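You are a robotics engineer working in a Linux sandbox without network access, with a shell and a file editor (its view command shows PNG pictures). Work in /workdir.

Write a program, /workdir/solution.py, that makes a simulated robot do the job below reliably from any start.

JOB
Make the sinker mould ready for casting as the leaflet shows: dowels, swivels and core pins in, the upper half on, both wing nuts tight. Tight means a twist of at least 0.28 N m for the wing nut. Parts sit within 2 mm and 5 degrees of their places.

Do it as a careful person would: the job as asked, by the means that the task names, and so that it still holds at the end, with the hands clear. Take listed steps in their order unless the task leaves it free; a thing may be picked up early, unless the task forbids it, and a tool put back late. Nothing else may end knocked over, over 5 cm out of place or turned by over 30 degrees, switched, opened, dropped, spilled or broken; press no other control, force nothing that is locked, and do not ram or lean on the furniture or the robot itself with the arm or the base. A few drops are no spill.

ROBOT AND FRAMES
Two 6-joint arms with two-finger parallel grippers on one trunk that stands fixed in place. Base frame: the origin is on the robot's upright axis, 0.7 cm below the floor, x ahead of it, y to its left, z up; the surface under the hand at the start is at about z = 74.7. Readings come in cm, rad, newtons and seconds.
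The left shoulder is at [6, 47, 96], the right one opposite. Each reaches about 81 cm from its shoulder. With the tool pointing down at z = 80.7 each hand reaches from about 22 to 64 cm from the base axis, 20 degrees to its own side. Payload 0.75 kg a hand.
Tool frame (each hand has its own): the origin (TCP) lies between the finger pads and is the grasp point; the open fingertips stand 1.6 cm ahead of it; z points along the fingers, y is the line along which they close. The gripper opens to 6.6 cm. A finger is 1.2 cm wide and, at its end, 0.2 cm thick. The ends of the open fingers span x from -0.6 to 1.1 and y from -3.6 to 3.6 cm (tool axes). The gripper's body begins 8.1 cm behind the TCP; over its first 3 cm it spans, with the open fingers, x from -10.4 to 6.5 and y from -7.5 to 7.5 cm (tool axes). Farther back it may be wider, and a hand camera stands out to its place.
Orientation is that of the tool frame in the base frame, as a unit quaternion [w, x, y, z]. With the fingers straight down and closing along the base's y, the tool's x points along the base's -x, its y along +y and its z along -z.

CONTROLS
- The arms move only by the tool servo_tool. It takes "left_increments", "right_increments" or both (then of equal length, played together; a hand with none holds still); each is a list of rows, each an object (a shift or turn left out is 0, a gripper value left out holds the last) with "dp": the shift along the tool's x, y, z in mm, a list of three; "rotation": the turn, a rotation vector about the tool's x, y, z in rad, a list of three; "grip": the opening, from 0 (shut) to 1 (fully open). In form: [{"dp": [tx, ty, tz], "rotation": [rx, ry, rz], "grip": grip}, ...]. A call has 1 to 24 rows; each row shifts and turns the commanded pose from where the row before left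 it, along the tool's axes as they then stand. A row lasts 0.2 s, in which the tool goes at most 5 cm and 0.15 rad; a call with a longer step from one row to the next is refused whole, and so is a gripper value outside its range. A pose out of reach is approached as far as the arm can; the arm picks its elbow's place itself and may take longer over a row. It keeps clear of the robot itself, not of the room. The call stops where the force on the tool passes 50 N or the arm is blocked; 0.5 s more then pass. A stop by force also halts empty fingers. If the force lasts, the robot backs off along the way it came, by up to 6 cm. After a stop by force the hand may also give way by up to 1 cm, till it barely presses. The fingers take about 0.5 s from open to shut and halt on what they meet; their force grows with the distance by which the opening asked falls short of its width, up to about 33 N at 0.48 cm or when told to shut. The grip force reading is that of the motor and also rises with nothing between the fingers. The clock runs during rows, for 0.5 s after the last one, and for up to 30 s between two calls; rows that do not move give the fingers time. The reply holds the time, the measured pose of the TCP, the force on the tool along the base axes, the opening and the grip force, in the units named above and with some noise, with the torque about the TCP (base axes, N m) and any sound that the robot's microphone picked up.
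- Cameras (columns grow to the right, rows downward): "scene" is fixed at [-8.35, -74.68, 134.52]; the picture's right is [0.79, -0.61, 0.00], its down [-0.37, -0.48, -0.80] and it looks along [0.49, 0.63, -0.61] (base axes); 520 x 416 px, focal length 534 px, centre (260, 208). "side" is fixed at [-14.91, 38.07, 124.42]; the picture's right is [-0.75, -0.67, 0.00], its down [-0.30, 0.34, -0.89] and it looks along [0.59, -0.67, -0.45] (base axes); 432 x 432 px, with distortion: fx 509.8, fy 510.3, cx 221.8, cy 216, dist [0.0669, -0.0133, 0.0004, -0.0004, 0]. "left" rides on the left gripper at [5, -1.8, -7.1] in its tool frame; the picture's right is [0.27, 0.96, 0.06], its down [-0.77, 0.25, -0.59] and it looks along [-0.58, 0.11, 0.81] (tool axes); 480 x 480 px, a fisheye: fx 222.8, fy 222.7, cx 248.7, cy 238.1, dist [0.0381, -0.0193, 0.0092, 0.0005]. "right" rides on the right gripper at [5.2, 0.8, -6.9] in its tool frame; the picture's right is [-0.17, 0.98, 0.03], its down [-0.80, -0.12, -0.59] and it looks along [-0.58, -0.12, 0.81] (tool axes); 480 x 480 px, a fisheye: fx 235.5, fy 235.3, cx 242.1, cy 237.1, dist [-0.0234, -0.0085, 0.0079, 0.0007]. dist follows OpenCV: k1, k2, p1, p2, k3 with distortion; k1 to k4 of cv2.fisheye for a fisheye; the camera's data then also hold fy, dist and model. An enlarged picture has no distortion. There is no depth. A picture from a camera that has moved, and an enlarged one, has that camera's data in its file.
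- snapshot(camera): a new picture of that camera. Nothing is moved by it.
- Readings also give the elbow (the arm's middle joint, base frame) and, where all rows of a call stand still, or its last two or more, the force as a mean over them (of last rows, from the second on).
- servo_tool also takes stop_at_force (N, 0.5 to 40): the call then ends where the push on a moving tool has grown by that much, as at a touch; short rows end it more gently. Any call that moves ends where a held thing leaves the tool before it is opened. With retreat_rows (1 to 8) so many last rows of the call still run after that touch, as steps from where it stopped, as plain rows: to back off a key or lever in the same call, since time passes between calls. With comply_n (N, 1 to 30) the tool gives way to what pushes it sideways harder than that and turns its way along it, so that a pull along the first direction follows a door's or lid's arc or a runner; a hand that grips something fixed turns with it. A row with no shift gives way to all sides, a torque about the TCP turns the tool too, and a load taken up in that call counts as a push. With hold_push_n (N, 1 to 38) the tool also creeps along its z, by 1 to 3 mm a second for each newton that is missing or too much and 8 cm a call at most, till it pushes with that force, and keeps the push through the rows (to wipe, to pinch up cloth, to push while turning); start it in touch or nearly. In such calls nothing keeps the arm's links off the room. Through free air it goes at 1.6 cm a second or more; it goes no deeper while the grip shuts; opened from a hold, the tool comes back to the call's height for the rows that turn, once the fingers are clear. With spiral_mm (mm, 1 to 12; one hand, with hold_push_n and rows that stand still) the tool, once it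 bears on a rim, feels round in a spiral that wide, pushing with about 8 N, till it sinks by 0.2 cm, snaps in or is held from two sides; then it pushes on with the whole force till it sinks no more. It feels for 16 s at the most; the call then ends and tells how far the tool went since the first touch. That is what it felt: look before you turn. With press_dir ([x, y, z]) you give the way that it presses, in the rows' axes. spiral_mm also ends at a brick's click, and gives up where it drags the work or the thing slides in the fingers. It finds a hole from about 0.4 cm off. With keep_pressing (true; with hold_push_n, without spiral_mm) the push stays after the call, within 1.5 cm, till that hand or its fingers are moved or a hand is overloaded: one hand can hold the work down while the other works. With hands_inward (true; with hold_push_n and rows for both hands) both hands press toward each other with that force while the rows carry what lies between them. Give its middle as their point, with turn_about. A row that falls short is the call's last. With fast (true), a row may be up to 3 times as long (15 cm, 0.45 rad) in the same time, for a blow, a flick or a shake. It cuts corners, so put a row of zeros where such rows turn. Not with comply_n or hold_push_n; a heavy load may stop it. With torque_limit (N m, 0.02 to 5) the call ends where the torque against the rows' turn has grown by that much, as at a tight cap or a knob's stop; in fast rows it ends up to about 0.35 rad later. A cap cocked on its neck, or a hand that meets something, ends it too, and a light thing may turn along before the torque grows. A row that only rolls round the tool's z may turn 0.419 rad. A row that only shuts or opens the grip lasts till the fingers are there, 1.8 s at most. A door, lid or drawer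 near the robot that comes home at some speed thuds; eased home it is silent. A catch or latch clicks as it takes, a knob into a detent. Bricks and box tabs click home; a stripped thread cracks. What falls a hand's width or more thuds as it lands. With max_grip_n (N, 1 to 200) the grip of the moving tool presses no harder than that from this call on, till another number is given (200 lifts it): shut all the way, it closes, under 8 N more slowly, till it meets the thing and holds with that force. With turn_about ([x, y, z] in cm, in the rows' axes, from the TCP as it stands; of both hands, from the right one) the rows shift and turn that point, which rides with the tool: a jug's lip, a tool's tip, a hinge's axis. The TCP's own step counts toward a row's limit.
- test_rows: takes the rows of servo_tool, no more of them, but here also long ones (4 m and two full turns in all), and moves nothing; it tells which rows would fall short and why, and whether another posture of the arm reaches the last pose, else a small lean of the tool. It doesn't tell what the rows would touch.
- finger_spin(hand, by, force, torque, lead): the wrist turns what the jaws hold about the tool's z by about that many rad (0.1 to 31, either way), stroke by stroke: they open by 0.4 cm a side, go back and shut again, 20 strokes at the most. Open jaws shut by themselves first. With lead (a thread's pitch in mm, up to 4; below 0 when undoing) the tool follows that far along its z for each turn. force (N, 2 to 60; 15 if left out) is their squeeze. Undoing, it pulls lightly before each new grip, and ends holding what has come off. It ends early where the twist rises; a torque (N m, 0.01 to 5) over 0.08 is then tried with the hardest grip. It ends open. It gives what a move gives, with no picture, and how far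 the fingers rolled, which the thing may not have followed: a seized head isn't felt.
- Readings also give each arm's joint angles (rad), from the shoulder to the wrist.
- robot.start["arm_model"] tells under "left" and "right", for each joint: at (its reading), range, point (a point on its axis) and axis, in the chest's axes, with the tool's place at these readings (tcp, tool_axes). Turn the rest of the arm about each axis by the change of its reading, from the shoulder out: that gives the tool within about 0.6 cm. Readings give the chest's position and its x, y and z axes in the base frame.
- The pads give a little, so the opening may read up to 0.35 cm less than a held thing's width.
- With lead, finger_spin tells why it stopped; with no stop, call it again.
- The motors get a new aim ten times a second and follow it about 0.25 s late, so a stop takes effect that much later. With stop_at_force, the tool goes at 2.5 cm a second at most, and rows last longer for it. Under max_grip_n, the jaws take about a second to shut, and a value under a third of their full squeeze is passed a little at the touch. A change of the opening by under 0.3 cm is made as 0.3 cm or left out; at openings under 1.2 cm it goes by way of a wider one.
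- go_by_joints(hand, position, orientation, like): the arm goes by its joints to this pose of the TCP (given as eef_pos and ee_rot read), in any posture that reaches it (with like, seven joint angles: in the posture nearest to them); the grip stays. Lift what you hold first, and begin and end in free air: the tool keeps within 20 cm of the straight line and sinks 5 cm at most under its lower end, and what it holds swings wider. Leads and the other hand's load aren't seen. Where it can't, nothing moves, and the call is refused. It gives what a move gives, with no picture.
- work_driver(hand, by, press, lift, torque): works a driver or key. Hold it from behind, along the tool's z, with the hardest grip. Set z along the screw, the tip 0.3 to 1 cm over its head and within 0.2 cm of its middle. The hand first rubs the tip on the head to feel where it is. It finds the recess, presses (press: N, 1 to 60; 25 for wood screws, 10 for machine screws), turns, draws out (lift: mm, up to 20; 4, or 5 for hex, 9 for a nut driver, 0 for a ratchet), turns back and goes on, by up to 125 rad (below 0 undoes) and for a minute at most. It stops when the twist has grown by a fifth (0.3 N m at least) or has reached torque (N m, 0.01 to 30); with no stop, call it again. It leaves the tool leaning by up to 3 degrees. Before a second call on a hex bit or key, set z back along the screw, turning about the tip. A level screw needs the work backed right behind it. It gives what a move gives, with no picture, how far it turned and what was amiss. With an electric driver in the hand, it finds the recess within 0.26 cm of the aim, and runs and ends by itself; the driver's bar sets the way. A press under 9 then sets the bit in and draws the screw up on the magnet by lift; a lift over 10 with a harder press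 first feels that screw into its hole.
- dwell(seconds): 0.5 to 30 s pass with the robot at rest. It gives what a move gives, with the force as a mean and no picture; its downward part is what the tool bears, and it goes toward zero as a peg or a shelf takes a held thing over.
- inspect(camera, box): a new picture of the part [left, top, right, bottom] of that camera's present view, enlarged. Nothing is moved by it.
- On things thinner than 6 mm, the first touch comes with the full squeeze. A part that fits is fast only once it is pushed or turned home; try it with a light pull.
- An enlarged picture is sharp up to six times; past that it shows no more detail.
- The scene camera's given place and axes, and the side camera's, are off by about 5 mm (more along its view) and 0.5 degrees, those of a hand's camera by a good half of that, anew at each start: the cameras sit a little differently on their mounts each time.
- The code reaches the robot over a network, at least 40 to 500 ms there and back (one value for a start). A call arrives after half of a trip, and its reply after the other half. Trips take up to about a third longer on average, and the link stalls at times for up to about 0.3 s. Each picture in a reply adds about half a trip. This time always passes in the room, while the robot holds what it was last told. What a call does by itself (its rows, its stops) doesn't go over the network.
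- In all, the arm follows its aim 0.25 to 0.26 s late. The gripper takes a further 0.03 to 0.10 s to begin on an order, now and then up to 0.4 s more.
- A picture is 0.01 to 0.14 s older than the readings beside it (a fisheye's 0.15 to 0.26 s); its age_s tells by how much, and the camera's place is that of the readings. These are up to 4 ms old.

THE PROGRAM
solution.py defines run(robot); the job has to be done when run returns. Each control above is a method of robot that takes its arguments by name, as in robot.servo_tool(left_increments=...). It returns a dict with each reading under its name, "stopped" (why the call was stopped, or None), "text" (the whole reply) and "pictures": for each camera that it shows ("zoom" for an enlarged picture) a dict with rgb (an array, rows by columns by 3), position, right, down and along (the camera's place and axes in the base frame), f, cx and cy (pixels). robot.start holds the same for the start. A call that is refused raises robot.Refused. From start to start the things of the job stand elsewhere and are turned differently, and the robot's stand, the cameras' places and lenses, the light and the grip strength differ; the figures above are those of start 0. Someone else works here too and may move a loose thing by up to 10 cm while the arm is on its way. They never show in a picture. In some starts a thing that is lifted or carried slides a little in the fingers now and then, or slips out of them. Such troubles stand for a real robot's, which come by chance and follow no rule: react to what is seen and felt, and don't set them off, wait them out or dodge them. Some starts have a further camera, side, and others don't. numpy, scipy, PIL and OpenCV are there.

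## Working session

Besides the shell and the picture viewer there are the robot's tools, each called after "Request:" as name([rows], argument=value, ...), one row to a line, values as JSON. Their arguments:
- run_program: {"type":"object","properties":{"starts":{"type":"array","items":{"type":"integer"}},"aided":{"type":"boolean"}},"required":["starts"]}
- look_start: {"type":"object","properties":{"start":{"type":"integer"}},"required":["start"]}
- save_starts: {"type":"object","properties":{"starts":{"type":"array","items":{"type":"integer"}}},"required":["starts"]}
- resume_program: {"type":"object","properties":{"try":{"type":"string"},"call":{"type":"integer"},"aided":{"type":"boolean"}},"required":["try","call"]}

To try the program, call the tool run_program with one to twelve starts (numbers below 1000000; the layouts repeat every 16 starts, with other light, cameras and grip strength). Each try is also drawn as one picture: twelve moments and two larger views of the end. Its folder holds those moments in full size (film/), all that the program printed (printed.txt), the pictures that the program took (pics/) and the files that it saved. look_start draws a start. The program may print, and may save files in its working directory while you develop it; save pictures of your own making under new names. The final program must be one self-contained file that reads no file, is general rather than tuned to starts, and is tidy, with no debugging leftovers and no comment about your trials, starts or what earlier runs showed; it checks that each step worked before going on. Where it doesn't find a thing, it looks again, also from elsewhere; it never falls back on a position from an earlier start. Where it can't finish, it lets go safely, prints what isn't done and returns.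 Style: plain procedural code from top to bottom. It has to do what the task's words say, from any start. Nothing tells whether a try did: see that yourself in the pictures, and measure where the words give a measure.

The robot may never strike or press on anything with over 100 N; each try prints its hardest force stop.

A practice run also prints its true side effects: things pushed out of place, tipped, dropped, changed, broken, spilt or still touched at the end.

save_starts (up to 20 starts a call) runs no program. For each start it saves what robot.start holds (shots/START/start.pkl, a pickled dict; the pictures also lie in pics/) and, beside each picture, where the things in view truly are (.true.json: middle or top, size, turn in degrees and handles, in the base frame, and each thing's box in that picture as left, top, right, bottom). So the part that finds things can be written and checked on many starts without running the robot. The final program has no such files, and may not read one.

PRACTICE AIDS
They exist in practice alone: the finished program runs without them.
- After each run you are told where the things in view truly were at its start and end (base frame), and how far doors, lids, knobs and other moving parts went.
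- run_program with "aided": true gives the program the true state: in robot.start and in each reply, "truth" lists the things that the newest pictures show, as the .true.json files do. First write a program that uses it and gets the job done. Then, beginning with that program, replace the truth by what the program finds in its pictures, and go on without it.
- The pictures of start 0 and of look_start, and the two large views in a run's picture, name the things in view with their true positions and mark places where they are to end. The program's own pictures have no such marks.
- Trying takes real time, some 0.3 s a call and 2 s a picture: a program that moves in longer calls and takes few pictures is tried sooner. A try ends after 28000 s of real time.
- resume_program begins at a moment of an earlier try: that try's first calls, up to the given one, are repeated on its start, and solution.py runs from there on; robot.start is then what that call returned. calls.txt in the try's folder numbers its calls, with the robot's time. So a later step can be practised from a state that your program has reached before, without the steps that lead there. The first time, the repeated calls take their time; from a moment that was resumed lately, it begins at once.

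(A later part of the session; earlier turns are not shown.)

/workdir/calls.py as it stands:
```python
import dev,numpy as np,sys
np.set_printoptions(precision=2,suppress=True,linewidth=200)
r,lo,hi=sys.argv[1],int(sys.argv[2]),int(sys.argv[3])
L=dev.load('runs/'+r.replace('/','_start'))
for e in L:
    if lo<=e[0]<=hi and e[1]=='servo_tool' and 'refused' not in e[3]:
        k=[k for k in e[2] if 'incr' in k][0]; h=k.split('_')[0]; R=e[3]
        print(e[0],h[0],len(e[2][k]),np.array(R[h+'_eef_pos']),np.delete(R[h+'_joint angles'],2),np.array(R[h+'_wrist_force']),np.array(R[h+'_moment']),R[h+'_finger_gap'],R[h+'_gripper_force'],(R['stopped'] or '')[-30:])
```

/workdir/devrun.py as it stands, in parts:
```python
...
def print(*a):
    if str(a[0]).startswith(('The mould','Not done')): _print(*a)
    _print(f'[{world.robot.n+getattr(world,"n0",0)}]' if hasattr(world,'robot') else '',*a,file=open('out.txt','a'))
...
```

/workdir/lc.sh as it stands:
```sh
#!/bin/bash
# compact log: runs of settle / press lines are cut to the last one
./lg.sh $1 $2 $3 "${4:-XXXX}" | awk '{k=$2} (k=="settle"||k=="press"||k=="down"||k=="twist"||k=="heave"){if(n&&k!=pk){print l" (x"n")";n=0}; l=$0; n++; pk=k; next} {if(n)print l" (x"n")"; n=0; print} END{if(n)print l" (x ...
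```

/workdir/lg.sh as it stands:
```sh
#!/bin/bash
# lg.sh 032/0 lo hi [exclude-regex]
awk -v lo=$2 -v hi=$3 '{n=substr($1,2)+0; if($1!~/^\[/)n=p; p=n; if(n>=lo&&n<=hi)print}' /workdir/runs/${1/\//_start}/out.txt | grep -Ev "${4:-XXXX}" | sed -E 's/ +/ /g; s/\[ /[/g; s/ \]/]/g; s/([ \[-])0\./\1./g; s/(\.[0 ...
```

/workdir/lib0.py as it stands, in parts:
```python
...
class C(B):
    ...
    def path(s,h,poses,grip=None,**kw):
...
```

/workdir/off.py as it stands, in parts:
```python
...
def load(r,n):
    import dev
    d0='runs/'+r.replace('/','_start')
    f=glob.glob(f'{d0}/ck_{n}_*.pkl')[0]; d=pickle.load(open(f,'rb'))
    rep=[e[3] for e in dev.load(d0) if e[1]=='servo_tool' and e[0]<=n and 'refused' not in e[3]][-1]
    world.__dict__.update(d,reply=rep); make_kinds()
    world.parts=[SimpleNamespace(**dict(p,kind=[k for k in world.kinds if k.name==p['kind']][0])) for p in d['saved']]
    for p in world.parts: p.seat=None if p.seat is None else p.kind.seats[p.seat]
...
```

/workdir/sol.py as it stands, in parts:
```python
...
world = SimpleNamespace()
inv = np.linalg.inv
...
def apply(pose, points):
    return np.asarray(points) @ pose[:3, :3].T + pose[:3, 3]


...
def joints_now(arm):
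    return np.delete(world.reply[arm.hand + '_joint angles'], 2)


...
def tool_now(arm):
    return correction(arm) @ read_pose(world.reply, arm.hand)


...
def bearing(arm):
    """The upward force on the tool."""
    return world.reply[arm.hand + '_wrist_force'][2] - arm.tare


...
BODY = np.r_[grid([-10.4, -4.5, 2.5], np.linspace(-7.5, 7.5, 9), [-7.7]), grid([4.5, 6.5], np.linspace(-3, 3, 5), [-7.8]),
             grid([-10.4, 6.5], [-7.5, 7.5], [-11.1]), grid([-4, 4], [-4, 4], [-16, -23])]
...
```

```bash
cd /workdir && cat off.py; cat > tmp/stud.py <<'E'
import sys; sys.path.insert(0,'/workdir')
from off import *
import dev
load('045/60', 1063)
L=dev.load('/workdir/runs/045_start60')
R={e[0]:e[3] for e in L if e[1]=='servo_tool'}
arm=[a for a in world.arms if a.hand=='left'][0]
np.set_printoptions(precision=2,suppress=True)
for n in [1045,1046,1047,1048,1049,1050,1104,1106,1109,1111,1159,1162,1214,1266,1317,1371,1422,1474,1526,1578]:
    world.reply=R[n]; T=tool_now(arm)
    print(n, bearing(arm), joints_now(arm)[5].round(2), apply(inv(T), np.array([-8.5,0,3.13])*world.size), apply(inv(T), np.array([-7.3,1.9,1.6])*world.size),apply(inv(T), np.array([-9.8,2.8,0])*world.size), apply(T,BODY)[:,2].min().round(2))
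E
python3 tmp/stud.py
```

```text
"""offline: load a checkpoint"""
import pickle,glob,numpy as np
from sol import *
np.set_printoptions(precision=2,suppress=True,linewidth=200)
def load(r,n):
    import dev
    d0='runs/'+r.replace('/','_start')
    f=glob.glob(f'{d0}/ck_{n}_*.pkl')[0]; d=pickle.load(open(f,'rb'))
    rep=[e[3] for e in dev.load(d0) if e[1]=='servo_tool' and e[0]<=n and 'refused' not in e[3]][-1]
    world.__dict__.update(d,reply=rep); make_kinds()
    world.parts=[SimpleNamespace(**dict(p,kind=[k for k in world.kinds if k.name==p['kind']][0])) for p in d['saved']]
    for p in world.parts: p.seat=None if p.seat is None else p.kind.seats[p.seat]
import sol
def _bare(part):
    P=grid(np.arange(-240, 241), np.arange(-240, 241)).reshape(481, 481, 2) * .25
    b=(abs(P-[4,-15])<[32,16]).all(2)&(apply(inv(world.base),np.dstack([P,0*P[...,:1]]))[...,0]>22)
    return cv2.distanceTransform(b.astype(np.uint8), cv2.DIST_L2, 3) * .25
sol.bare_bench=_bare
1045 1.5 -1.31 [-0.15 -5.11 -4.08] [-0.32 -4.11 -1.59] [ 1.96 -2.07 -1.78] 0.57
1046 1.0 -1.33 [-0.2  -5.1  -4.05] [-0.35 -4.1  -1.56] [ 1.95 -2.08 -1.77] 0.51
1047 2.4 -1.33 [-0.21 -5.1  -4.05] [-0.36 -4.09 -1.55] [ 1.95 -2.08 -1.77] 0.51
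1048 2.1 -1.34 [-0.2  -5.1  -4.02] [-0.34 -4.09 -1.53] [ 1.95 -2.06 -1.76] 0.48
1049 3.1 -1.34 [-0.21 -5.1  -4.03] [-0.35 -4.1  -1.54] [ 1.95 -2.07 -1.77] 0.47
1050 5.1 -1.31 [-0.17 -5.09 -4.06] [-0.34 -4.1  -1.56] [ 1.95 -2.06 -1.76] 0.55
1104 8.3 -0.33 [ 2.98 -3.27 -4.84] [ 2.42 -3.19 -2.21] [ 3.97 -0.63 -1.53] 2.76
1106 7.9 -0.35 [ 2.94 -3.2  -4.71] [ 2.35 -3.09 -2.08] [ 3.89 -0.52 -1.41] 2.84
1109 7.8 -0.36 [ 2.95 -3.19 -4.73] [ 2.38 -3.07 -2.1 ] [ 3.93 -0.5  -1.45] 2.79
1111 8.1 -0.38 [ 2.97 -3.16 -4.68] [ 2.38 -3.03 -2.05] [ 3.93 -0.45 -1.41] 2.82
1159 9.3 -2.78 [-2.92  1.31 -5.3 ] [-2.14  1.87 -2.78] [-2.96 -0.79 -1.48] 0.3
1162 9.4 -2.8 [-2.89  1.39 -5.35] [-2.08  1.95 -2.84] [-2.92 -0.7  -1.52] 0.39
1214 6.0 -0.26 [ 3.01 -3.19 -4.8 ] [ 2.14 -3.09 -2.25] [ 3.61 -0.52 -1.41] 3.33
1266 4.4 2.85 [-2.74  3.25 -4.52] [-1.89  3.11 -1.97] [-3.38  0.55 -1.16] 0.81
1317 6.0 -0.31 [ 2.8  -3.05 -4.39] [ 1.92 -2.89 -1.85] [ 3.51 -0.4  -1.01] 3.63
1371 9.6 2.85 [-2.65  3.26 -4.35] [-1.77  3.12 -1.81] [-3.23  0.54 -1.  ] 0.89
1422 6.1 -0.27 [ 3.   -3.22 -4.79] [ 2.15 -3.09 -2.24] [ 3.63 -0.53 -1.42] 3.3
1474 7.5 2.86 [-2.77  3.3  -4.69] [-1.93  3.18 -2.13] [-3.35  0.57 -1.35] 0.4
1526 8.4 -0.26 [ 3.01 -3.16 -4.85] [ 2.18 -3.06 -2.29] [ 3.63 -0.47 -1.48] 3.15
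1578 5.1 2.86 [-2.83  3.21 -4.86] [-2.    3.08 -2.3 ] [-3.48  0.51 -1.5 ] 0.49
```

```bash
cd /workdir && ./lg.sh 045/60 450 504 | cut -c1-180 | awk 'NR%2==0'; ./lc.sh 045/60 520 940 "mould|convey|seen" | cut -c1-180
```

```text
[451] settle [.043 -.132 -.129] [-.2 .5 .1] 2.9
[453] settle [.051 -.092 -.132] [.4 1.1 .2] 4.8
[455] settle [.055 -.023 -.125] [1.4 1.6 -.1] 4.0
[457] settle [.022 -.106 -.131] [.4 1.3 -.2] 3.7
[463] settle [.074 -.053 -.133] [.2 .3 -.] 1.9
[465] settle [-.035 .013 -.023] [.3 .5 .1] -.1
[467] settle [.057 -.168 -.238] [-.4 -. .1] .2
[469] settle [-.082 -.065 -.162] [-.5 .4 .2] 3.8
[471] settle [-.082 -.064 -.152] [-.5 .6 .1] 2.9
[473] settle [-.043 .04 -.135] [-.6 .6 .2] 4.6
[475] settle [-.1 -.057 .056] [-2. .7 .3] 7.7
[477] settle [.009 .161 -.127] [-1. -.2 .] 3.4
[479] settle [-.089 -.027 -.138] [-1.8 .2 -.2] 3.0
[485] settle [-.29 .159 -.429] [-.2 .5 .3] 1.4
[487] settle [-.071 .061 -.11] [-.1 -.1 .1] 2.5
[489] settle [.008 -.045 -.139] [-.1 -. -.1] -.5
[491] settle [-.08 -.114 -.191] [-.3 .3 .] .5
[493] settle [-.109 -.178 -.137] [-.5 .5 .] 4.0
[495] settle [-.045 -.036 -.141] [-.2 .3 .2] 3.9
[497] settle [-.036 -.015 -.143] [-.3 .6 .4] 4.2
[499] settle [-.02 .006 -.141] [-.8 .9 .4] 4.5
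[504] held [.006 .012 .006 -.002 . .005] .9 .9 .75 w [.012 .009 -.002] 
[520] PLAN swivel left .62 final .86 [.69 .73 1.67 .7 .88 1.01] [.87 1.02 .95 -.46 .81 -2.23] [-5.7 -2.6]
[531] settle [-.037 -.092 .048] [-.5 1. -1.1] 7.6 (x7)
[532] gripped .75 .86 [.051 -.098 -.118] [.029 .033 .128 .01 -.018 .02]
[534] held [-.048 .041 -.026 -.008 . .001] .96 .96 .75 w [-.068 -.009 -.002] 
[538] held [.001 -.019 .011 .001 -.009 -.008] .93 .93 .75 w [-.019 .006 -.009] 
[557] settle [-.035 -.096 -.126] [-.8 .3 -.1] 4.0 (x18)
[561] held [.005 -.025 .007 .001 -.001 -.01] .96 .96 .75 w [-.025 .008 -.003] 
[578] settle [-.015 -.013 -.142] [.3 .1 -.2] 4.6 (x17)
[582] held [.001 .01 -.001 -.004 .003 .005] .94 .94 .75 w [.01 . .001] 
[601] settle [-.085 -.091 -.137] [-1.2 .7 -.1] 3.8 (x19)
[605] held [-.026 -.003 -.003 -.001 -.008 -.002] .94 .94 .75 w [-.003 -.024 -.011] 
[623] settle [-.161 -.166 -.12] [-. 1. .4] 4.6 (x18)
[627] held [.056 .021 .005 -.004 .007 .004] .91 .91 .75 w [.021 .051 .025] 
[627] TROUBLE the swivel does not go into its groove
[633] settle [.042 .104 -.028] [. .1 .2] 4.4 (x1)
[638] PLAN swivel left .62 final .86 [.69 .73 1.68 .7 .87 1.02] [.87 1.02 .95 -.46 .81 -2.23] [-5.7 -2.6]
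[652] settle [-.084 -.163 -.108] [-.4 -. -.6] 4.7 (x10)
[654] gripped .75 .86 [.044 -.183 -.1] [.026 .024 .108 .006 -.001 .008]
[656] held [-.015 .028 -.017 -.006 .003 -.003] .96 .96 .75 w [-.032 -.014 .008] 
[660] held [-.049 .006 -.007 . -.018 -.003] .89 .89 .75 w [.006 -.045 -.019] 
[679] settle [-.025 -.083 -.144] [-.9 .9 .2] 5.0 (x18)
[683] held [.036 -.021 .015 .003 .001 -.01] .89 .89 .75 w [-.021 .039 .005] 
[697] settle [-.006 -.051 -.118] [-.8 .2 .] 3.5 (x14)
[697] release [.006 .051 .458 .014 -.004 -.] .32 1.4
[703] pinpoint swivel [-5.773 -1.82 .001] [-.011 -.032 -.425 -.011 -.78 .003] .77 14 
[703] sits swivel [-.029 .062 .001 .002 -.785 .006]
[711] PLAN swivel left 13.38 relay 4.35 [.59 1.2 .63 .58 1.12 1.74] [1.09 .82 1.36 -.12 .76 .43] [.5 -21.7]
[725] settle [-.035 .016 -.326] [.1 .2 .2] 4.3 (x9)
[727] gripped 4.22 4.35 [.208 .015 -.254] [.085 .154 .305 .005 -.01 -.]
[729] held [.016 .029 .004 .004 -.009 -.004] .92 .92 4.22 w [.016 -.029 .006] 
[732] held [.026 -.008 .054 .006 .005 .003] .91 .91 4.22 w [-.001 -.016 -.058] 
[736] settle [-.046 -.047 .01] [.1 .4 .4] 2.7 (x3)
[738] PLAN swivel left .62 final .86 [.87 .9 1.3 .65 .95 1.31] [.87 1.02 .95 -.46 .81 -2.23] [-5.7 -2.6]
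[753] settle [-.105 -.028 -.123] [-.1 .7 -.6] 4.0 (x11)
[755] gripped .75 .86 [.129 -.076 -.068] [.026 -.104 .125 .004 -.011 .001]
[757] held [-.016 .025 -.017 -.006 .004 .001] .94 .94 .75 w [-.032 -.01 .007] 
[761] held [-.039 .002 -.006 -.001 -.017 -.003] .94 .94 .75 w [.003 -.037 -.014] 
[783] settle [-.047 -.082 -.135] [-.5 .4 .2] 4.3 (x21)
[788] held [.015 -.017 .004 -. . -.011] .94 .94 .75 w [-.017 .015 .005] 
[806] settle [-.024 -.067 -.149] [-1.5 . -.1] 5.8 (x18)
[811] held [-.006 -.003 -.005 -.002 .001 -.002] .92 .92 .75 w [-.003 -.007 .001] 
[829] settle [-.092 -.122 -.158] [-1.6 .3 -.1] 4.2 (x18)
[834] held [-.015 -.01 .001 -.002 -.008 -.001] .9 .9 .75 w [-.01 -.012 -.008] 
[851] settle [-.034 -.046 -.134] [-.4 .3 .] 4.6 (x17)
[855] held [.038 -.013 .013 -.001 .004 -.002] .92 .92 .75 w [-.013 .039 .008] 
[855] TROUBLE the swivel does not go into its groove
[865] settle [-.168 -.175 -.196] [-.3 1. -.9] 5.5 (x5)
[871] PLAN swivel left .62 final .86 [.87 .91 1.29 .65 .95 1.31] [.87 1.02 .95 -.46 .81 -2.23] [-5.7 -2.6]
[886] settle [-.003 .126 -.124] [.2 -.1 -.1] 6.3 (x11)
[888] gripped .75 .86 [.117 .108 -.075] [.062 -.003 .143 .004 -.004 -.001]
[890] held [-.033 .019 -.016 -.004 -.003 -.001] .96 .96 .75 w [-.041 .002 -.002] 
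[894] held [-.012 -.018 .004 .002 -.01 -.009] .94 .94 .75 w [-.018 -.008 -.009] 
[911] settle [.052 .003 -.12] [-.1 .1 .1] 4.5 (x16)
[915] held [.026 .021 .006 -.002 -.001 .006] .87 .87 .75 w [.021 .025 .007] 
[932] settle [.003 -.069 -.123] [.5 1. .6] 5.0 (x17)
[932] release [-.003 .069 .423 -.009 -.018 -.011] .28 1.4
[938] pinpoint swivel [-5.791 -1.918 .057] [.006 -.184 -.34 -.044 .014 -.01] .6 15 
[938] sits swivel [-.046 -.036 .057 -.055 -.005 -.022]
[938] PLAN core pin right .11 final 1.39 [.53 .61 1.84 .41 .48 1.98] [.88 .98 .99 -.36 1. -1.98] [2.9 -5.]
```

```bash
cd /workdir && ./lg.sh 045/51 556 615 | cut -c1-180; ./lc.sh 045/51 615 860 "mould|convey|seen" | cut -c1-180
```

```text
[556] mould [.003 -.009 -.03 -.001 .001 -.] .84
[556] pinpoint swivel [5.661 -1.974 -.001] [-.036 -.1 -.038 -.001 .003 .003] .88 15 ('T', [54.2, -3.4, 76.3], 84.0, 0)
[556] sits swivel [-.037 -.107 -.001 -. .01 .002]
[556] PLAN core pin right 1.22 final 1.38 [.54 1.05 .92 .21 1.39 .4] [.85 1.06 .85 -.18 .83 -1.99] [3.1 -4.9]
[558] seen core pin [19.928 -5.99 -2.026] [.027 -.013 -.003 .013 .003 .001] .93
[560] seen core pin [19.958 -5.987 -2.027] [.03 .002 -.001 .003 .001 -.002] .75
[561] settle [-.172 .136 .07] [.3 .3 -.2] .9
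[562] settle [-.164 .147 .06] [.4 .5 .2] -.3
[563] settle [.035 .084 .093] [.2 -.3 -.2] -.3
[564] settle [-.024 -.086 -.07] [-. .4 .4] 5.6
[565] gripped 1.3 1.38 [-.053 -.035 -.094] [.036 .217 .014 .004 -.003 -.006]
[567] held [.053 .03 .035 -.001 -.018 .009] .82 .82 1.3 w [-.017 -.066 -.015] ('T', [46.1, -17.8, 76.8], 96.0, 0)
[567] convey [3.3 3.8 4.5 4.5 4.9 5. 5.8 6.8 7.5 7.5 7.3 4.1]
[570] held [.081 -.062 -.172 .001 .004 .001] .79 .81 1.27 w [-.016 .018 .199] ('T', [54.9, -.7, 79.7], -97.0, 20)
[571] mould [.064 -.006 -.031 -.001 -. .] .95
[572] settle [-.041 -.104 -.231] [-.3 -.2 .1] .9
[573] settle [-.024 -.027 -.16] [-.1 -.2 -.3] -.5
[574] settle [.125 -.08 -.222] [-.4 -.6 -.2] .0
[575] settle [.006 .03 .128] [-.2 -.6 -.2] .1
[576] settle [-.069 .292 -.212] [.1 -.1 -.2] 3.1
[577] settle [-.026 .021 -.295] [-.6 -.4 .4] .1
[578] settle [.126 -.067 -.257] [-1.1 -.8 -.3] .3
[579] settle [.13 -.086 -.242] [-1.5 -1.2 .1] 5.8
[580] settle [.135 -.084 -.249] [-1.4 -1.1 .3] 4.9
[581] settle [.135 -.084 -.249] [-1.4 -1.1 .3] 4.1
[582] settle [.145 -.082 -.249] [-1.4 -1.1 .3] 3.7
[583] settle [.145 -.082 -.249] [-1.4 -1.1 .3] 3.3
[584] settle [.161 -.077 -.253] [-1.9 -1.3 .] 5.2
[585] settle [.112 -.018 -.246] [-1.3 -.1 -.1] 5.1
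[586] settle [.13 -.035 -.247] [-1.4 -.4 -.2] 7.0
[587] settle [.161 -.047 .088] [-1.6 -.6 -.2] 8.1
[588] settle [.119 -.007 -.247] [-1.4 -.6 -.2] 4.1
[589] settle [.125 -.025 .016] [-1.7 -.5 -.3] 7.2
[594] held [.032 .026 .044 .004 -.012 -.015] .82 .82 1.27 w [.018 .045 -.036] ('T', [54.6, -1.3, 78.8], -96.0, 19)
[595] settle [-.036 -.078 -.375] [-. -.1 -.1] 1.1
[596] settle [.211 -.038 -.306] [-.1 -.8 -.1] -.4
[597] settle [.032 -.074 -.078] [-.3 -.6 -.1] .1
[598] settle [-.023 -.032 -.025] [-.1 -.3 -.] .0
[599] settle [-.026 .207 -.178] [-. -.2 -.] 2.2
[600] settle [.145 .08 -.218] [-.6 -.5 .] -.4
[601] settle [.165 .07 -.227] [-.6 -.5 .] 1.0
[602] settle [.233 .015 -.211] [-1.2 -.6 -.1] 5.8
[603] settle [.257 .01 -.216] [-1.9 -.5 -.2] 6.1
[604] settle [.249 .009 -.212] [-1.2 -.9 -.5] 6.2
[605] settle [.155 -.084 -.235] [-1.6 -.8 .] 1.5
[606] settle [.154 -.084 -.235] [-1.6 -.8 .] 1.4
[607] settle [.168 -.085 .04] [-2. -1.1 -.1] 7.5
[608] settle [.077 -.012 -.224] [-1.5 -.3 -.1] 5.3
[609] settle [.119 -.056 .408] [-1.9 -.4 -.5] 12.1
[610] settle [-.116 .106 -.235] [-1.3 .5 -.4] 1.1
[611] settle [.104 -.04 -.214] [-1.6 .1 .] 6.9
[612] settle [.124 -.049 -.214] [-1.6 .1 .] 5.6
[616] held [.063 .008 .042 .001 -.019 .002] .84 .84 1.27 w [.004 .074 -.019] (T [54.5 -.9 78.4] -96.0 18)
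[633] settle [.139 -.035 -.19] [-.9 -.1 -.3] 4.2 (x17)
[637] held [.017 -.002 .004 .001 -.015 -.] .76 .76 1.27 w [-.002 .017 .003] (T [54.4 -1.1 78.4] -96.0 18)
[654] settle [.2 -.002 -.228] [-1.2 -1.7 -.5] 6.8 (x17)
[658] held [-.015 .019 -.001 . . .002] .82 .82 1.24 w [.017 -.014 -.01] (T [54.2 -1.2 78.7] -96.0 19)
[658] TROUBLE the core pin does not go into its groove
[667] settle [.166 -.104 -.174] [-.5 -.2 -.1] 6.4 (x5)
[673] PLAN core pin right 1.17 final 1.38 [.58 1.09 .83 .1 1.46 .5] [.85 1.06 .85 -.18 .83 -1.99] [3.1 -4.9]
[680] settle [-.047 .071 .078] [-.1 -.3 -.1] -.1 (x3)
[681] gripped 1.24 1.38 [.053 -.03 .097] [.026 -.053 -.078 .004 .008 .001]
[683] held [-.031 .018 .013 . .012 .002] .85 .85 1.24 w [-.023 .021 -.021] (T [46.2 -17.2 77.1] 96.0 0)
[686] held [.04 -.021 .015 .001 .005 -.003] .91 .91 1.24 w [-.021 .043 .003] (T [54.9 -.6 79.7] -97.0 14)
[703] settle [.07 .09 -.098] [-1. . -.] 5.7 (x16)
[707] held [-.028 .017 .012 . -.007 .001] .87 .87 1.24 w [.012 -.023 -.023] (T [54.2 -1.1 78.8] -96.0 14)
[717] settle [.023 -.043 -.066] [-.4 -.9 .3] 3.4 (x10)
[717] release [-.023 -.047 .086 .007 .015 -.005] .0 1.4
[723] pinpoint core pin [2.799 -4.293 -.001] [-.125 .071 -.067 .009 -.036 -.01] .94 5 (T [54.8 -.6 76.3] -97.0 0)
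[723] sits core pin [-.05 .019 -.001 .016 -.021 -.015]
[732] PLAN core pin right 2.95 relay 1.38 [.24 1.06 .88 .17 .9 -1.42] [1.03 .83 1.33 -.05 .74 .18] [4.8 -20.4]
[735] TROUBLE the core pin is not where it was
[803] candidate core pin .84
[809] pinpoint core pin [28.519 3.954 -2.057] [.137 .143 -.034 .017 .02 -.1] .85 5 (T [57.5 -29.3 74.3] -180.0 0)
[817] PLAN core pin right 1.49 relay 1.38 [.39 .94 1.11 -.01 1.04 -1.13] [1.09 .95 1.08 -.03 1.08 -.3] [3.8 -24.]
[828] settle [-.039 .025 .036] [-.4 .2 -.2] 1.2 (x6)
[829] gripped 1.24 1.38 [.037 .03 .034] [.043 -.074 -.045 .007 -.004 .003]
[831] held [-.026 -.042 .004 . -.002 -.002] .88 .88 1.24 w [-.03 .038 -.003] (T [57.3 -29.3 77.0] -180.0 0)
[833] held [.032 .029 .012 . .016 -.006] .81 .81 1.24 w [.032 -.029 -.012] (T [32.5 -2.0 77.3] 173.0 2)
[835] settle [-.162 .013 .012] [. .4 .] .4 (x1)
[837] PLAN core pin left .18 final 1.38 [.93 .75 1.57 .58 .58 1.98] [.81 .98 1. -.32 .87 -2.23] [-2.8 -5.]
[844] settle [-.033 .062 -.064] [. .1 .1] 1.4 (x2)
[845] gripped 1.24 1.38 [.056 .062 -.045] [.089 .015 .088 .005 -.004 -.003]
[847] held [-.006 .013 -.017 .001 .002 -.002] .85 .85 1.24 w [-.012 -.013 .014] (T [32.1 -2.0 76.9] 173.0 0)
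[851] held [-.002 -.025 -.005 -.001 .002 .004] .82 .82 1.24 w [-.025 -.004 .004] (T [55.4 4.8 79.6] -96.0 1)
[860] settle [.007 -.058 -.033] [-1.7 .3 .1] 1.5 (x8)
```

```bash
cd /workdir && ./lg.sh 045/51 1225 1435 | cut -c1-170 | grep -v "settle" | head -90; python3 calls.py 045/51 1334 1350
```

```text
[1229] nut [.048 -.071 2.587] 101 .87
[1232] STOP stopped in row 14 (right hand): the torque grew by the amount asked; the commanded pose is now the measured one []
[1232] rolled -2.43 2.559 [.535 .091 .101] [-1.4 -1.1 2.6 -.04 .03 -.07] 1.97
[1233] twist 2.691 [.517 .055 .141] [-3.1 -2.4 .4 -.13 .06 .05] .03 2.02
[1234] twist 2.836 [.466 .041 .139] [-3.3 -4. 5.6 -.22 -.01 .1] .09 2.0
[1237] nut [.024 -.012 2.497] 29 .79
[1241] rolled -1.21 2.902 [.286 -.054 .157] [-5.3 -4.5 -1.5 .04 -.06 .04] 2.0
[1244] nut [.028 -.034 2.435] 13 .71
[1248] rolled -.93 2.927 [.01 .06 .157] [-1.2 -1.7 -.5 -.09 .07 .07] 2.0
[1251] nut [.031 -.024 2.374] 4 .78
[1254] rolled -.78 2.896 [-.119 -.17 -.141] [-1.5 -.9 . -.01 -.04 .05] 2.02
[1257] nut [.032 -.018 2.338] 17 .84
[1263] rolled -1.0 2.845 [.282 -.066 .199] [-6.7 -6.1 7.7 -.33 -.01 .07] 2.05
[1266] nut [.045 -.032 2.252] 26 .82
[1271] rolled -1.16 2.913 [.225 .073 .135] [-1.5 -1.7 -.8 -.08 .09 .06] 2.0
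[1274] nut [.037 -.013 2.203] 6 .79
[1280] rolled -.82 2.896 [.179 -.143 .219] [-4.6 -3.5 5. -.23 . .02] 2.02
[1283] nut [.01 -.033 2.157] 21 .83
[1287] rolled -1.07 2.901 [-.068 -.166 -.092] [-2.3 -1.8 -.2 .03 -.08 .04] 2.0
[1290] nut [.037 -.035 2.032] 15 .82
[1293] rolled -.97 2.906 [.121 -.168 .213] [-7.9 -6.3 10.8 -.21 -.04 .03] 2.05
[1296] nut [.028 -.036 1.997] 23 .72
[1299] rolled -1.1 2.897 [-.128 -.099 -.313] [.9 1.8 3.1 -.11 .02 .05] 2.0
[1302] nut [-.063 .011 2.054] 14 .62
[1306] rolled -.96 2.885 [.147 -.185 .199] [-9.8 -7.4 1.7 -.08 -.02 .02] 2.05
[1309] nut [.029 -.027 1.871] 20 .77
[1312] STOP stopped in row 8 (right hand): the torque grew by the amount asked; the commanded pose is now the measured one []
[1312] rolled -1.06 1.255 [.552 .057 -.284] [-.6 -1.1 -.4 -.02 -.01 -.05] 2.13
[1313] twist 1.384 [.552 .066 -.354] [3.2 2.3 5.4 -.1 .11 .08] .1 2.13
[1314] twist 1.543 [.505 -.07 -.153] [-2. -2.5 .3 . .01 .01] .01 2.08
[1315] twist 1.691 [.314 -.1 -.186] [-.4 1.3 1. -.02 .06 .03] .02 2.11
[1316] twist 1.813 [.275 -.184 -.185] [1.2 1.8 4.5 -.06 -.01 .22] .22 2.24
[1317] twist 1.96 [.174 -.259 -.176] [-2.8 -1.7 6.2 -.05 -.15 .24] .24 2.35
[1318] twist 2.129 [-.066 -.523 -.305] [-.8 1.9 1.5 -.05 -.07 .14] .13 2.19
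[1319] twist 2.271 [-.243 -.604 -.225] [2.8 4.7 .3 -.03 -.01 .15] .11 2.21
[1320] twist 2.426 [-.477 -.606 -.229] [4. 6.1 2.8 .06 -.16 .1] .04 2.19
[1321] STOP stopped in row 3 (right hand): the held thing left the tool; the commanded pose is now the measured one []
[1321] twist 2.581 [-.581 -.591 -.111] [1.4 1.2 -3. .01 -.01 .06] .04 2.16
[1322] STOP stopped in row 3 (right hand): the held thing left the tool; the commanded pose is now the measured one []
[1322] twist 2.723 [-.76 -.498 -.045] [2.5 1.1 -2.6 .08 -.11 .05] .03 2.13
[1323] twist 2.864 [-.852 -.408 .014] [1.4 1.2 -1.3 .07 -.13 .06] .04 2.11
[1326] nut [.045 -.001 1.803] 85 .86
[1329] STOP stopped in row 5 (right hand): the torque grew by the amount asked; the commanded pose is now the measured one []
[1329] rolled -2.16 -1.239 [-.399 -.521 -.042] [-1.4 -2.7 .5 .06 -.04 -.03] 2.08
[1330] twist -1.107 [-.314 -.367 -.13] [1.2 -.1 -.1 .01 .02 .09] .09 2.13
[1331] twist -.977 [-.438 -.511 -.081] [1.5 1.3 -2.1 .01 .06 .27] .26 2.24
[1332] twist -.812 [-.649 -.613 -.083] [.7 1. .6 .06 -.07 .16] .15 2.21
[1333] twist -.674 [-.863 -.545 .014] [7.9 7.3 .4 -.02 -.03 .27] .16 2.27
[1334] twist -.545 [-1.028 -.484 .114] [9.5 8.9 -4.1 . -.16 .4] .26 2.27
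[1335] twist -.384 [-1.193 -.326 .218] [11.6 10.4 -3.6 .18 -.23 .3] .14 2.27
[1336] twist -.215 [-1.199 -.105 .437] [12.7 10.9 -5.1 .33 -.31 .19] .04 2.16
[1337] STOP stopped in row 1 (right hand): the held thing left the tool; the commanded pose is now the measured one []
[1337] twist -.201 [-1.117 -.228 .518] [1. -.3 -2. .08 -.03 .] -.01 2.0
[1338] twist -.058 [-1.175 -.035 .606] [4. 2.9 -.9 .03 .08 -.01] -.05 2.0
[1339] twist .082 [-.987 .083 .677] [2.5 1.4 1.8 -.02 . .04] .02 2.0
[1340] twist .236 [-.982 .292 .746] [4.4 1.7 6.5 -.15 .03 .] -.03 2.0
[1341] twist .33 [-.946 .393 .774] [6.6 2.4 .3 -.31 -.12 .45] .41 1.97
[1342] twist .428 [-.901 .497 .78] [6.2 1.6 -6.3 -.31 -.81 .72] .69 1.97
[1344] STOP stopped in row 4 (right hand): the force on the tool passed its limit at 62 N (the readings are from after the stop); the commanded pose is now the measured o
[1344] TROUBLE stopped in row 4 (right hand): the force on the tool passed its limit at 62 N (the readings are from after the stop); the commanded pose is now the measure
[1347] STOP stopped in row 7 (right hand): the force on the tool passed its limit at 60 N (the readings are from after the stop); the commanded pose is now the measured o
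[1349] nut [.091 -.044 1.806] 75 .81
[1350] STOP stopped in row 4 (right hand): the held thing left the tool; the commanded pose is now the measured one []
[1357] STOP stopped in row 3 (right hand): the torque grew by the amount asked; the commanded pose is now the measured one []
[1357] rolled -1.98 -1.148 [.449 -.571 .231] [-6.8 -5. 8.3 .18 .08 -.22] 1.97
[1358] twist -1.054 [.369 -.606 .229] [-3.2 -2. 7.1 -.37 -.04 .09] .09 2.05
[1359] twist -.899 [.184 -.659 .278] [-2.8 -.2 .2 -.06 -.08 .06] .05 2.11
[1360] twist -.796 [.119 -.676 .296] [.2 .4 3.2 -.14 -.29 .52] .52 2.16
[1361] twist -.656 [.015 -.672 .324] [-2.3 -.9 6.4 -.24 -.42 .52] .53 2.21
[1362] twist -.433 [-.073 -.664 .296] [.8 1.4 .4 .11 -.08 .02] .01 2.35
[1363] twist -.279 [.168 -.771 .262] [-5.4 -2.9 1.8 -.03 -.03 -.07] -.06 2.3
[1364] STOP stopped in row 3 (right hand): the held thing left the tool; the commanded pose is now the measured one []
[1364] twist -.154 [.05 -.795 .277] [-.6 -1. 5.1 . -.01 -.01] -.0 2.19
[1365] twist -.017 [-.035 -.769 .356] [1.9 1.4 5.5 -.1 . .11] .1 2.16
[1366] twist .14 [-.097 -.812 .466] [-.4 -.2 .7 .06 -.11 .01] .01 2.0
[1367] twist .288 [-.137 -.805 .457] [2.3 1.7 .5 -.08 .03 -.02] -.04 1.97
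[1368] twist .443 [-.08 -.776 .437] [2.4 1.1 .7 .01 . -.01] -.02 1.97
[1369] twist .595 [-.121 -.717 .586] [-1.7 -1.2 .8 .02 -.02 .01] .02 1.97
[1370] twist .747 [-.066 -.731 .577] [.2 1.1 1. . .03 .] -.01 1.97
[1371] twist .887 [.071 -.91 .079] [-.7 -1.7 -.2 .01 -.07 .] .02 1.97
[1372] twist 1.038 [.011 -.843 .388] [-2.4 -2.3 .1 .04 -.02 .] .02 1.97
[1373] twist 1.189 [-.025 -.835 .539] [-3.8 -2.5 -.1 .06 -.02 .01] .03 1.97
[1374] twist 1.337 [-.049 -.815 .489] [.1 .5 .5 -.02 -.02 .] -.01 1.97
[1375] twist 1.489 [.106 -.926 .04] [-1. -1.5 -.5 .03 -.01 -.02] -.0 1.97
[1376] twist 1.641 [-.053 -.941 .409] [-3.2 -3.6 .4 .06 -.03 -.01] .03 1.97
[1377] twist 1.789 [-.14 -.829 .407] [1.9 1.4 -.6 -.02 .03 .04] .02 1.97
[1378] twist 1.939 [-.099 -.901 .418] [-3.3 -1.9 .2 .06 -.05 .] .02 1.97
[1379] twist 2.084 [-.078 -.895 .369] [-1.5 -1.4 -.3 .02 -.04 .01] .03 1.97
[1380] twist 2.238 [-.088 -.861 .328] [-.1 .8 1.2 .02 .01 .03] .02 2.0
[1381] twist 2.384 [-.198 -.89 .417] [.2 .5 -1.5 -.02 .01 .04] .03 2.0
1334 r 3 [54.92 -4.68 80.63] [ 0.72  1.04  0.74 -0.03  1.02 -0.55] [ 9.5  8.9 -4.1] [ 0.   -0.16  0.4 ] 2.27 9.8 
1335 r 3 [55.08 -4.54 80.74] [ 0.72  1.04  0.74 -0.03  1.02 -0.38] [11.6 10.4 -3.6] [ 0.18 -0.23  0.3 ] 2.27 8.3 
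1336 r 3 [55.29 -4.56 80.96] [ 0.72  1.04  0.74 -0.04  1.02 -0.21] [12.7 10.9 -5.1] [ 0.33 -0.31  0.19] 2.16 5.3 
1337 r 3 [55.17 -4.62 81.04] [ 0.72  1.04  0.73 -0.04  1.03 -0.2 ] [ 1.  -0.3 -2. ] [ 0.08 -0.03  0.  ] 2.0 0.7 d pose is now the measured one
1338 r 3 [55.36 -4.59 81.13] [ 0.72  1.04  0.73 -0.04  1.02 -0.06] [ 4.   2.9 -0.9] [ 0.03  0.08 -0.01] 2.0 0.0 
1339 r 3 [55.46 -4.79 81.2 ] [ 0.72  1.04  0.73 -0.04  1.03  0.08] [2.5 1.4 1.8] [-0.02  0.    0.04] 2.0 0.0 
1340 r 3 [55.66 -4.82 81.27] [ 0.71  1.04  0.72 -0.04  1.02  0.24] [4.4 1.7 6.5] [-0.15  0.03  0.  ] 2.0 0.5 
1341 r 3 [55.75 -4.87 81.3 ] [ 0.71  1.04  0.73 -0.04  1.02  0.33] [6.6 2.4 0.3] [-0.31 -0.12  0.45] 1.97 0.1 
1342 r 3 [55.84 -4.92 81.31] [ 0.71  1.04  0.73 -0.05  1.02  0.43] [ 6.2  1.6 -6.3] [-0.31 -0.81  0.72] 1.97 0.1 
1343 r 2 [55.42 -4.95 81.11] [ 0.71  1.04  0.73 -0.03  1.03 -0.05] [-2.1 -2.   6.8] [ 0.3   0.91 -0.56] 2.0 0.0 
1344 r 4 [55.31 -4.95 81.16] [ 0.71  1.04  0.74 -0.02  1.03 -0.08] [ 5.   2.8 -8.1] [0.21 0.15 0.02] 2.08 2.2 d pose is now the measured one
1345 r 4 [55.31 -4.96 81.16] [ 0.71  1.04  0.74 -0.02  1.03 -0.08] [ 0.3 -0.7 -5.3] [ 0.15 -0.01  0.  ] 2.05 2.3 
1346 r 1 [54.97 -4.62 81.13] [ 0.72  1.04  0.73 -0.02  1.04 -0.07] [-0.3  1.6 -1.1] [ 0.02  0.   -0.05] 3.05 0.0 
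1347 r 8 [54.88 -4.75 81.18] [ 0.72  1.05  0.71 -0.02  1.07 -0.12] [ 5.4  4.1 -1. ] [0.01 0.07 0.05] 3.08 0.6 d pose is now the measured one
1348 r 7 [55.16 -5.02 81.23] [ 0.71  1.04  0.72 -0.02  1.06 -0.13] [24.4 20.7 -4.4] [ 0.27 -0.37  0.12] 2.3 9.2 
1350 r 5 [54.79 -6.35 80.73] [ 0.7   1.03  0.74 -0.01  1.09 -1.45] [-1.4 -0.8 -0.9] [-0.08 -0.07  0.  ] 2.0 0.9 d pose is now the measured one
```

```bash
cd /workdir && ./lg.sh 045/51 1381 1435 | cut -c1-170 | grep -v "settle" | head -90; for d in runs/04[145]_start*; do echo -n "$d: "; grep -a " twist " $d/out.txt | sed 's/\[/ /g; s/\]/ /g' | awk '{o=sqrt($4*$4+$5*$5); if(o>m)m=o; n++; t=$(NF-1); if(t>=.55) printf("(%s off %.2f n%d) ", t, o, n)} END{printf("max %.2f n %d\n", m,n)}'; done
```

```text
[1381] twist 2.384 [-.198 -.89 .417] [.2 .5 -1.5 -.02 .01 .04] .03 2.0
[1382] twist 2.527 [-.369 -.877 .435] [4.1 3. -1. .11 -.1 .1] .06 2.02
[1383] twist 2.676 [-.493 -.856 .513] [7.3 7.4 -1.6 .11 -.01 .12] .02 2.05
[1384] twist 2.829 [-.62 -.74 .58] [9.2 7.7 2.5 .09 -.03 .06] -.05 2.0
[1385] twist 2.985 [-.385 -.91 .655] [1.6 1.5 5.2 -.04 .02 -.01] -.03 1.97
[1388] nut [.058 -.037 1.782] 75 .78
[1391] STOP stopped in row 4 (right hand): the torque grew by the amount asked; the commanded pose is now the measured one []
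[1391] rolled -1.98 -1.147 [-.517 -.387 -.046] [1.7 .6 .2 .01 -.02 .05] 2.11
[1392] twist -1.021 [-.321 -.175 -.166] [-.8 -.2 1.4 -.05 .02 .06] .06 2.11
[1393] twist -.922 [-.398 -.249 -.067] [-.4 .3 .2 -.16 -.09 .43] .43 2.21
[1394] twist -.775 [-.584 -.257 -.049] [2.9 3.4 3.6 -.26 -.19 .52] .49 2.46
[1395] twist -.604 [-.817 -.454 .002] [1.8 1.9 .3 .07 -.2 .32] .3 2.24
[1396] twist -.464 [-1.06 -.322 .086] [9.1 8.5 .7 .03 -.26 .43] .31 2.3
[1397] twist -.318 [-1.205 -.226 .214] [12.7 11.1 -10.1 .19 -.32 .52] .35 2.27
[1398] twist -.15 [-1.281 .021 .413] [14.6 13.2 -8.6 .25 -.35 .28] .11 2.19
[1399] STOP stopped in row 3 (right hand): the held thing left the tool; the commanded pose is now the measured one []
[1399] twist .031 [-1.071 .035 .653] [-.7 -.1 1. -.01 .02 -.05] -.04 2.08
[1400] twist .168 [-1.052 .224 .713] [4.2 1.5 1.7 -.09 .01 .03] -.0 2.08
[1401] twist .316 [-.969 .373 .882] [2.4 .9 6.4 -.13 .1 -.03] -.04 2.11
[1402] twist .461 [-.916 .573 .91] [4.6 2.2 2.9 -.02 -.03 .06] .04 2.08
[1403] twist .586 [-.891 .72 .929] [5.2 2.8 2.8 -.2 .04 .21] .2 2.05
[1404] twist .759 [-.773 .867 1.079] [7.7 3.4 .7 .03 -.09 .07] .06 2.02
[1405] twist .915 [-1.131 .202 1.163] [-2.2 -1.7 .8 -.06 -.05 .03] .05 2.08
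[1406] twist 1.07 [-1.102 .366 1.09] [1.3 .2 6.4 -.03 -.01 .04] .03 2.08
[1407] twist 1.213 [-.97 .497 1.092] [.8 .1 4.5 -.02 -.03 .02] .02 2.05
[1408] twist 1.367 [-.814 .584 1.081] [2. .3 2.9 .04 -.05 .02] .01 2.05
[1409] twist 1.515 [-.684 .699 1.1] [1.8 -.3 5.7 -.08 .02 .04] .03 2.11
[1410] twist 1.662 [-.598 .753 1.101] [2.7 -.1 1. -.06 -.03 -.01] -.02 2.08
[1411] twist 1.822 [-.673 .631 1.151] [-1.8 -2.9 2.4 -.02 .04 -.01] -.02 2.08
[1412] twist 1.967 [-.922 .391 1.153] [-3. -2.8 1.5 -.02 -.03 .01] .02 2.08
[1413] twist 2.121 [-1.125 .349 1.091] [3.4 2.7 2.7 . .05 -.01] -.03 2.05
[1414] twist 2.264 [-.984 .367 1.072] [1.8 .9 1.5 -.05 . -.01] -.02 2.08
[1415] twist 2.421 [-.915 .408 1.05] [.6 .5 3.1 .02 .01 .] -.0 2.05
[1416] twist 2.564 [-.8 .506 .951] [-1.1 -1.7 .8 .02 -.05 .04] .04 2.08
[1417] twist 2.717 [-1.066 .233 1.102] [1.9 1.8 -.3 -.05 .03 .03] .02 2.08
[1418] twist 2.869 [-1.061 .208 1.102] [-1.9 -1.4 -.1 -.02 .01 .] .01 2.08
[1421] nut [.043 -.034 1.77] 60 .8
[1425] STOP stopped in row 4 (right hand): the torque grew by the amount asked; the commanded pose is now the measured one []
[1425] rolled -1.74 -.887 [.222 .356 .111] [-.7 -.7 -.4 .01 .13 .03] 2.4
[1426] twist -.796 [.187 .388 .129] [3.5 .7 4.9 -.23 .19 .35] .37 2.4
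[1427] twist -.656 [.238 .383 .211] [.4 -1.4 .7 -.08 . .42] .42 2.48
[1428] twist -.504 [.371 .412 .15] [-1.8 -3.2 2.8 -.11 -.04 .4] .39 2.54
[1429] twist -.356 [.582 .362 .114] [-6. -6.9 .6 -.06 -.01 .43] .38 2.57
[1430] twist -.211 [.731 .233 .057] [-9.7 -10.5 2.4 .02 -.05 .51] .43 2.54
[1431] twist -.124 [.801 .176 -.032] [-13.8 -13.9 9.6 -.14 -.27 .99] .88 2.51
[1432] STOP stopped in row 2 (right hand): the held thing left the tool; the commanded pose is now the measured one []
[1434] The mould is ready for casting.
[1435] real 3172 cpu 308
runs/041_start15: (0.75 off 0.24 n3) max 0.24 n 3
runs/041_start19: (0.82 off 0.17 n32) (0.65 off 0.47 n46) max 1.01 n 46
runs/041_start20: max 0.00 n 0
runs/041_start22: (0.88 off 0.12 n3) max 0.17 n 3
runs/041_start23: (0.99 off 0.31 n4) (0.9 off 0.30 n7) max 0.31 n 7
runs/041_start25: (0.71 off 0.18 n3) (0.77 off 0.19 n6) max 0.19 n 6
runs/041_start28: max 0.00 n 0
runs/041_start29: max 0.00 n 0
runs/041_start32: (0.82 off 0.29 n3) (0.62 off 0.24 n5) max 0.30 n 5
runs/041_start33: (0.63 off 0.38 n3) (0.69 off 0.34 n6) max 0.38 n 6
runs/041_start34: (0.76 off 0.30 n2) (0.88 off 0.23 n5) max 0.30 n 5
runs/041_start37: (0.76 off 0.33 n3) (0.82 off 0.19 n6) max 0.33 n 6
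runs/044_start35: (0.87 off 0.22 n4) (0.59 off 0.70 n11) max 1.09 n 11
runs/044_start36: (0.94 off 0.40 n3) (0.84 off 0.24 n6) max 0.41 n 6
runs/044_start38: (0.93 off 0.31 n3) (0.69 off 0.27 n52) max 1.61 n 52
runs/044_start40: (0.84 off 0.32 n3) (0.8 off 0.37 n7) max 0.37 n 7
runs/044_start42: (0.85 off 0.23 n5) (0.61 off 0.23 n8) max 0.40 n 8
runs/044_start43: (0.86 off 0.16 n3) (0.86 off 0.23 n6) max 0.23 n 6
runs/044_start44: max 0.00 n 0
runs/044_start45: (0.58 off 0.23 n2) (0.83 off 0.16 n5) max 0.23 n 5
runs/044_start46: (0.97 off 0.24 n3) (0.91 off 0.21 n6) max 0.28 n 6
runs/044_start47: (0.81 off 0.19 n3) (0.87 off 0.20 n6) max 0.21 n 6
runs/044_start49: (0.62 off 0.55 n4) (0.85 off 0.24 n7) (0.93 off 0.35 n9) max 0.55 n 9
runs/044_start53: (0.62 off 0.27 n2) (0.81 off 0.13 n5) max 0.28 n 5
runs/045_start48: (0.76 off 0.29 n3) (0.83 off 0.33 n6) max 0.34 n 6
runs/045_start50: (0.92 off 0.27 n3) (0.76 off 0.08 n6) max 0.27 n 6
runs/045_start51: (0.65 off 0.24 n10) (0.69 off 1.03 n36) (0.88 off 0.82 n97) max 1.28 n 97
runs/045_start52: (1.3 off 0.21 n34) (0.94 off 0.26 n37) max 1.90 n 37
runs/045_start54: (0.81 off 0.10 n3) (0.7 off 0.36 n8) max 1.02 n 8
runs/045_start55: (0.78 off 0.23 n3) (0.88 off 0.23 n6) max 0.33 n 6
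runs/045_start56: (0.82 off 0.30 n3) (0.58 off 0.35 n6) max 0.35 n 6
runs/045_start57: (0.79 off 0.22 n3) (0.76 off 0.20 n6) max 0.28 n 6
runs/045_start60: max 0.00 n 0
runs/045_start62: (0.75 off 0.25 n3) (1.04 off 0.16 n6) max 0.25 n 6
runs/045_start63: (0.85 off 0.12 n3) (0.82 off 0.26 n6) max 0.26 n 6
runs/045_start76: (0.87 off 0.10 n3) (0.6 off 0.26 n5) max 0.29 n 5
```

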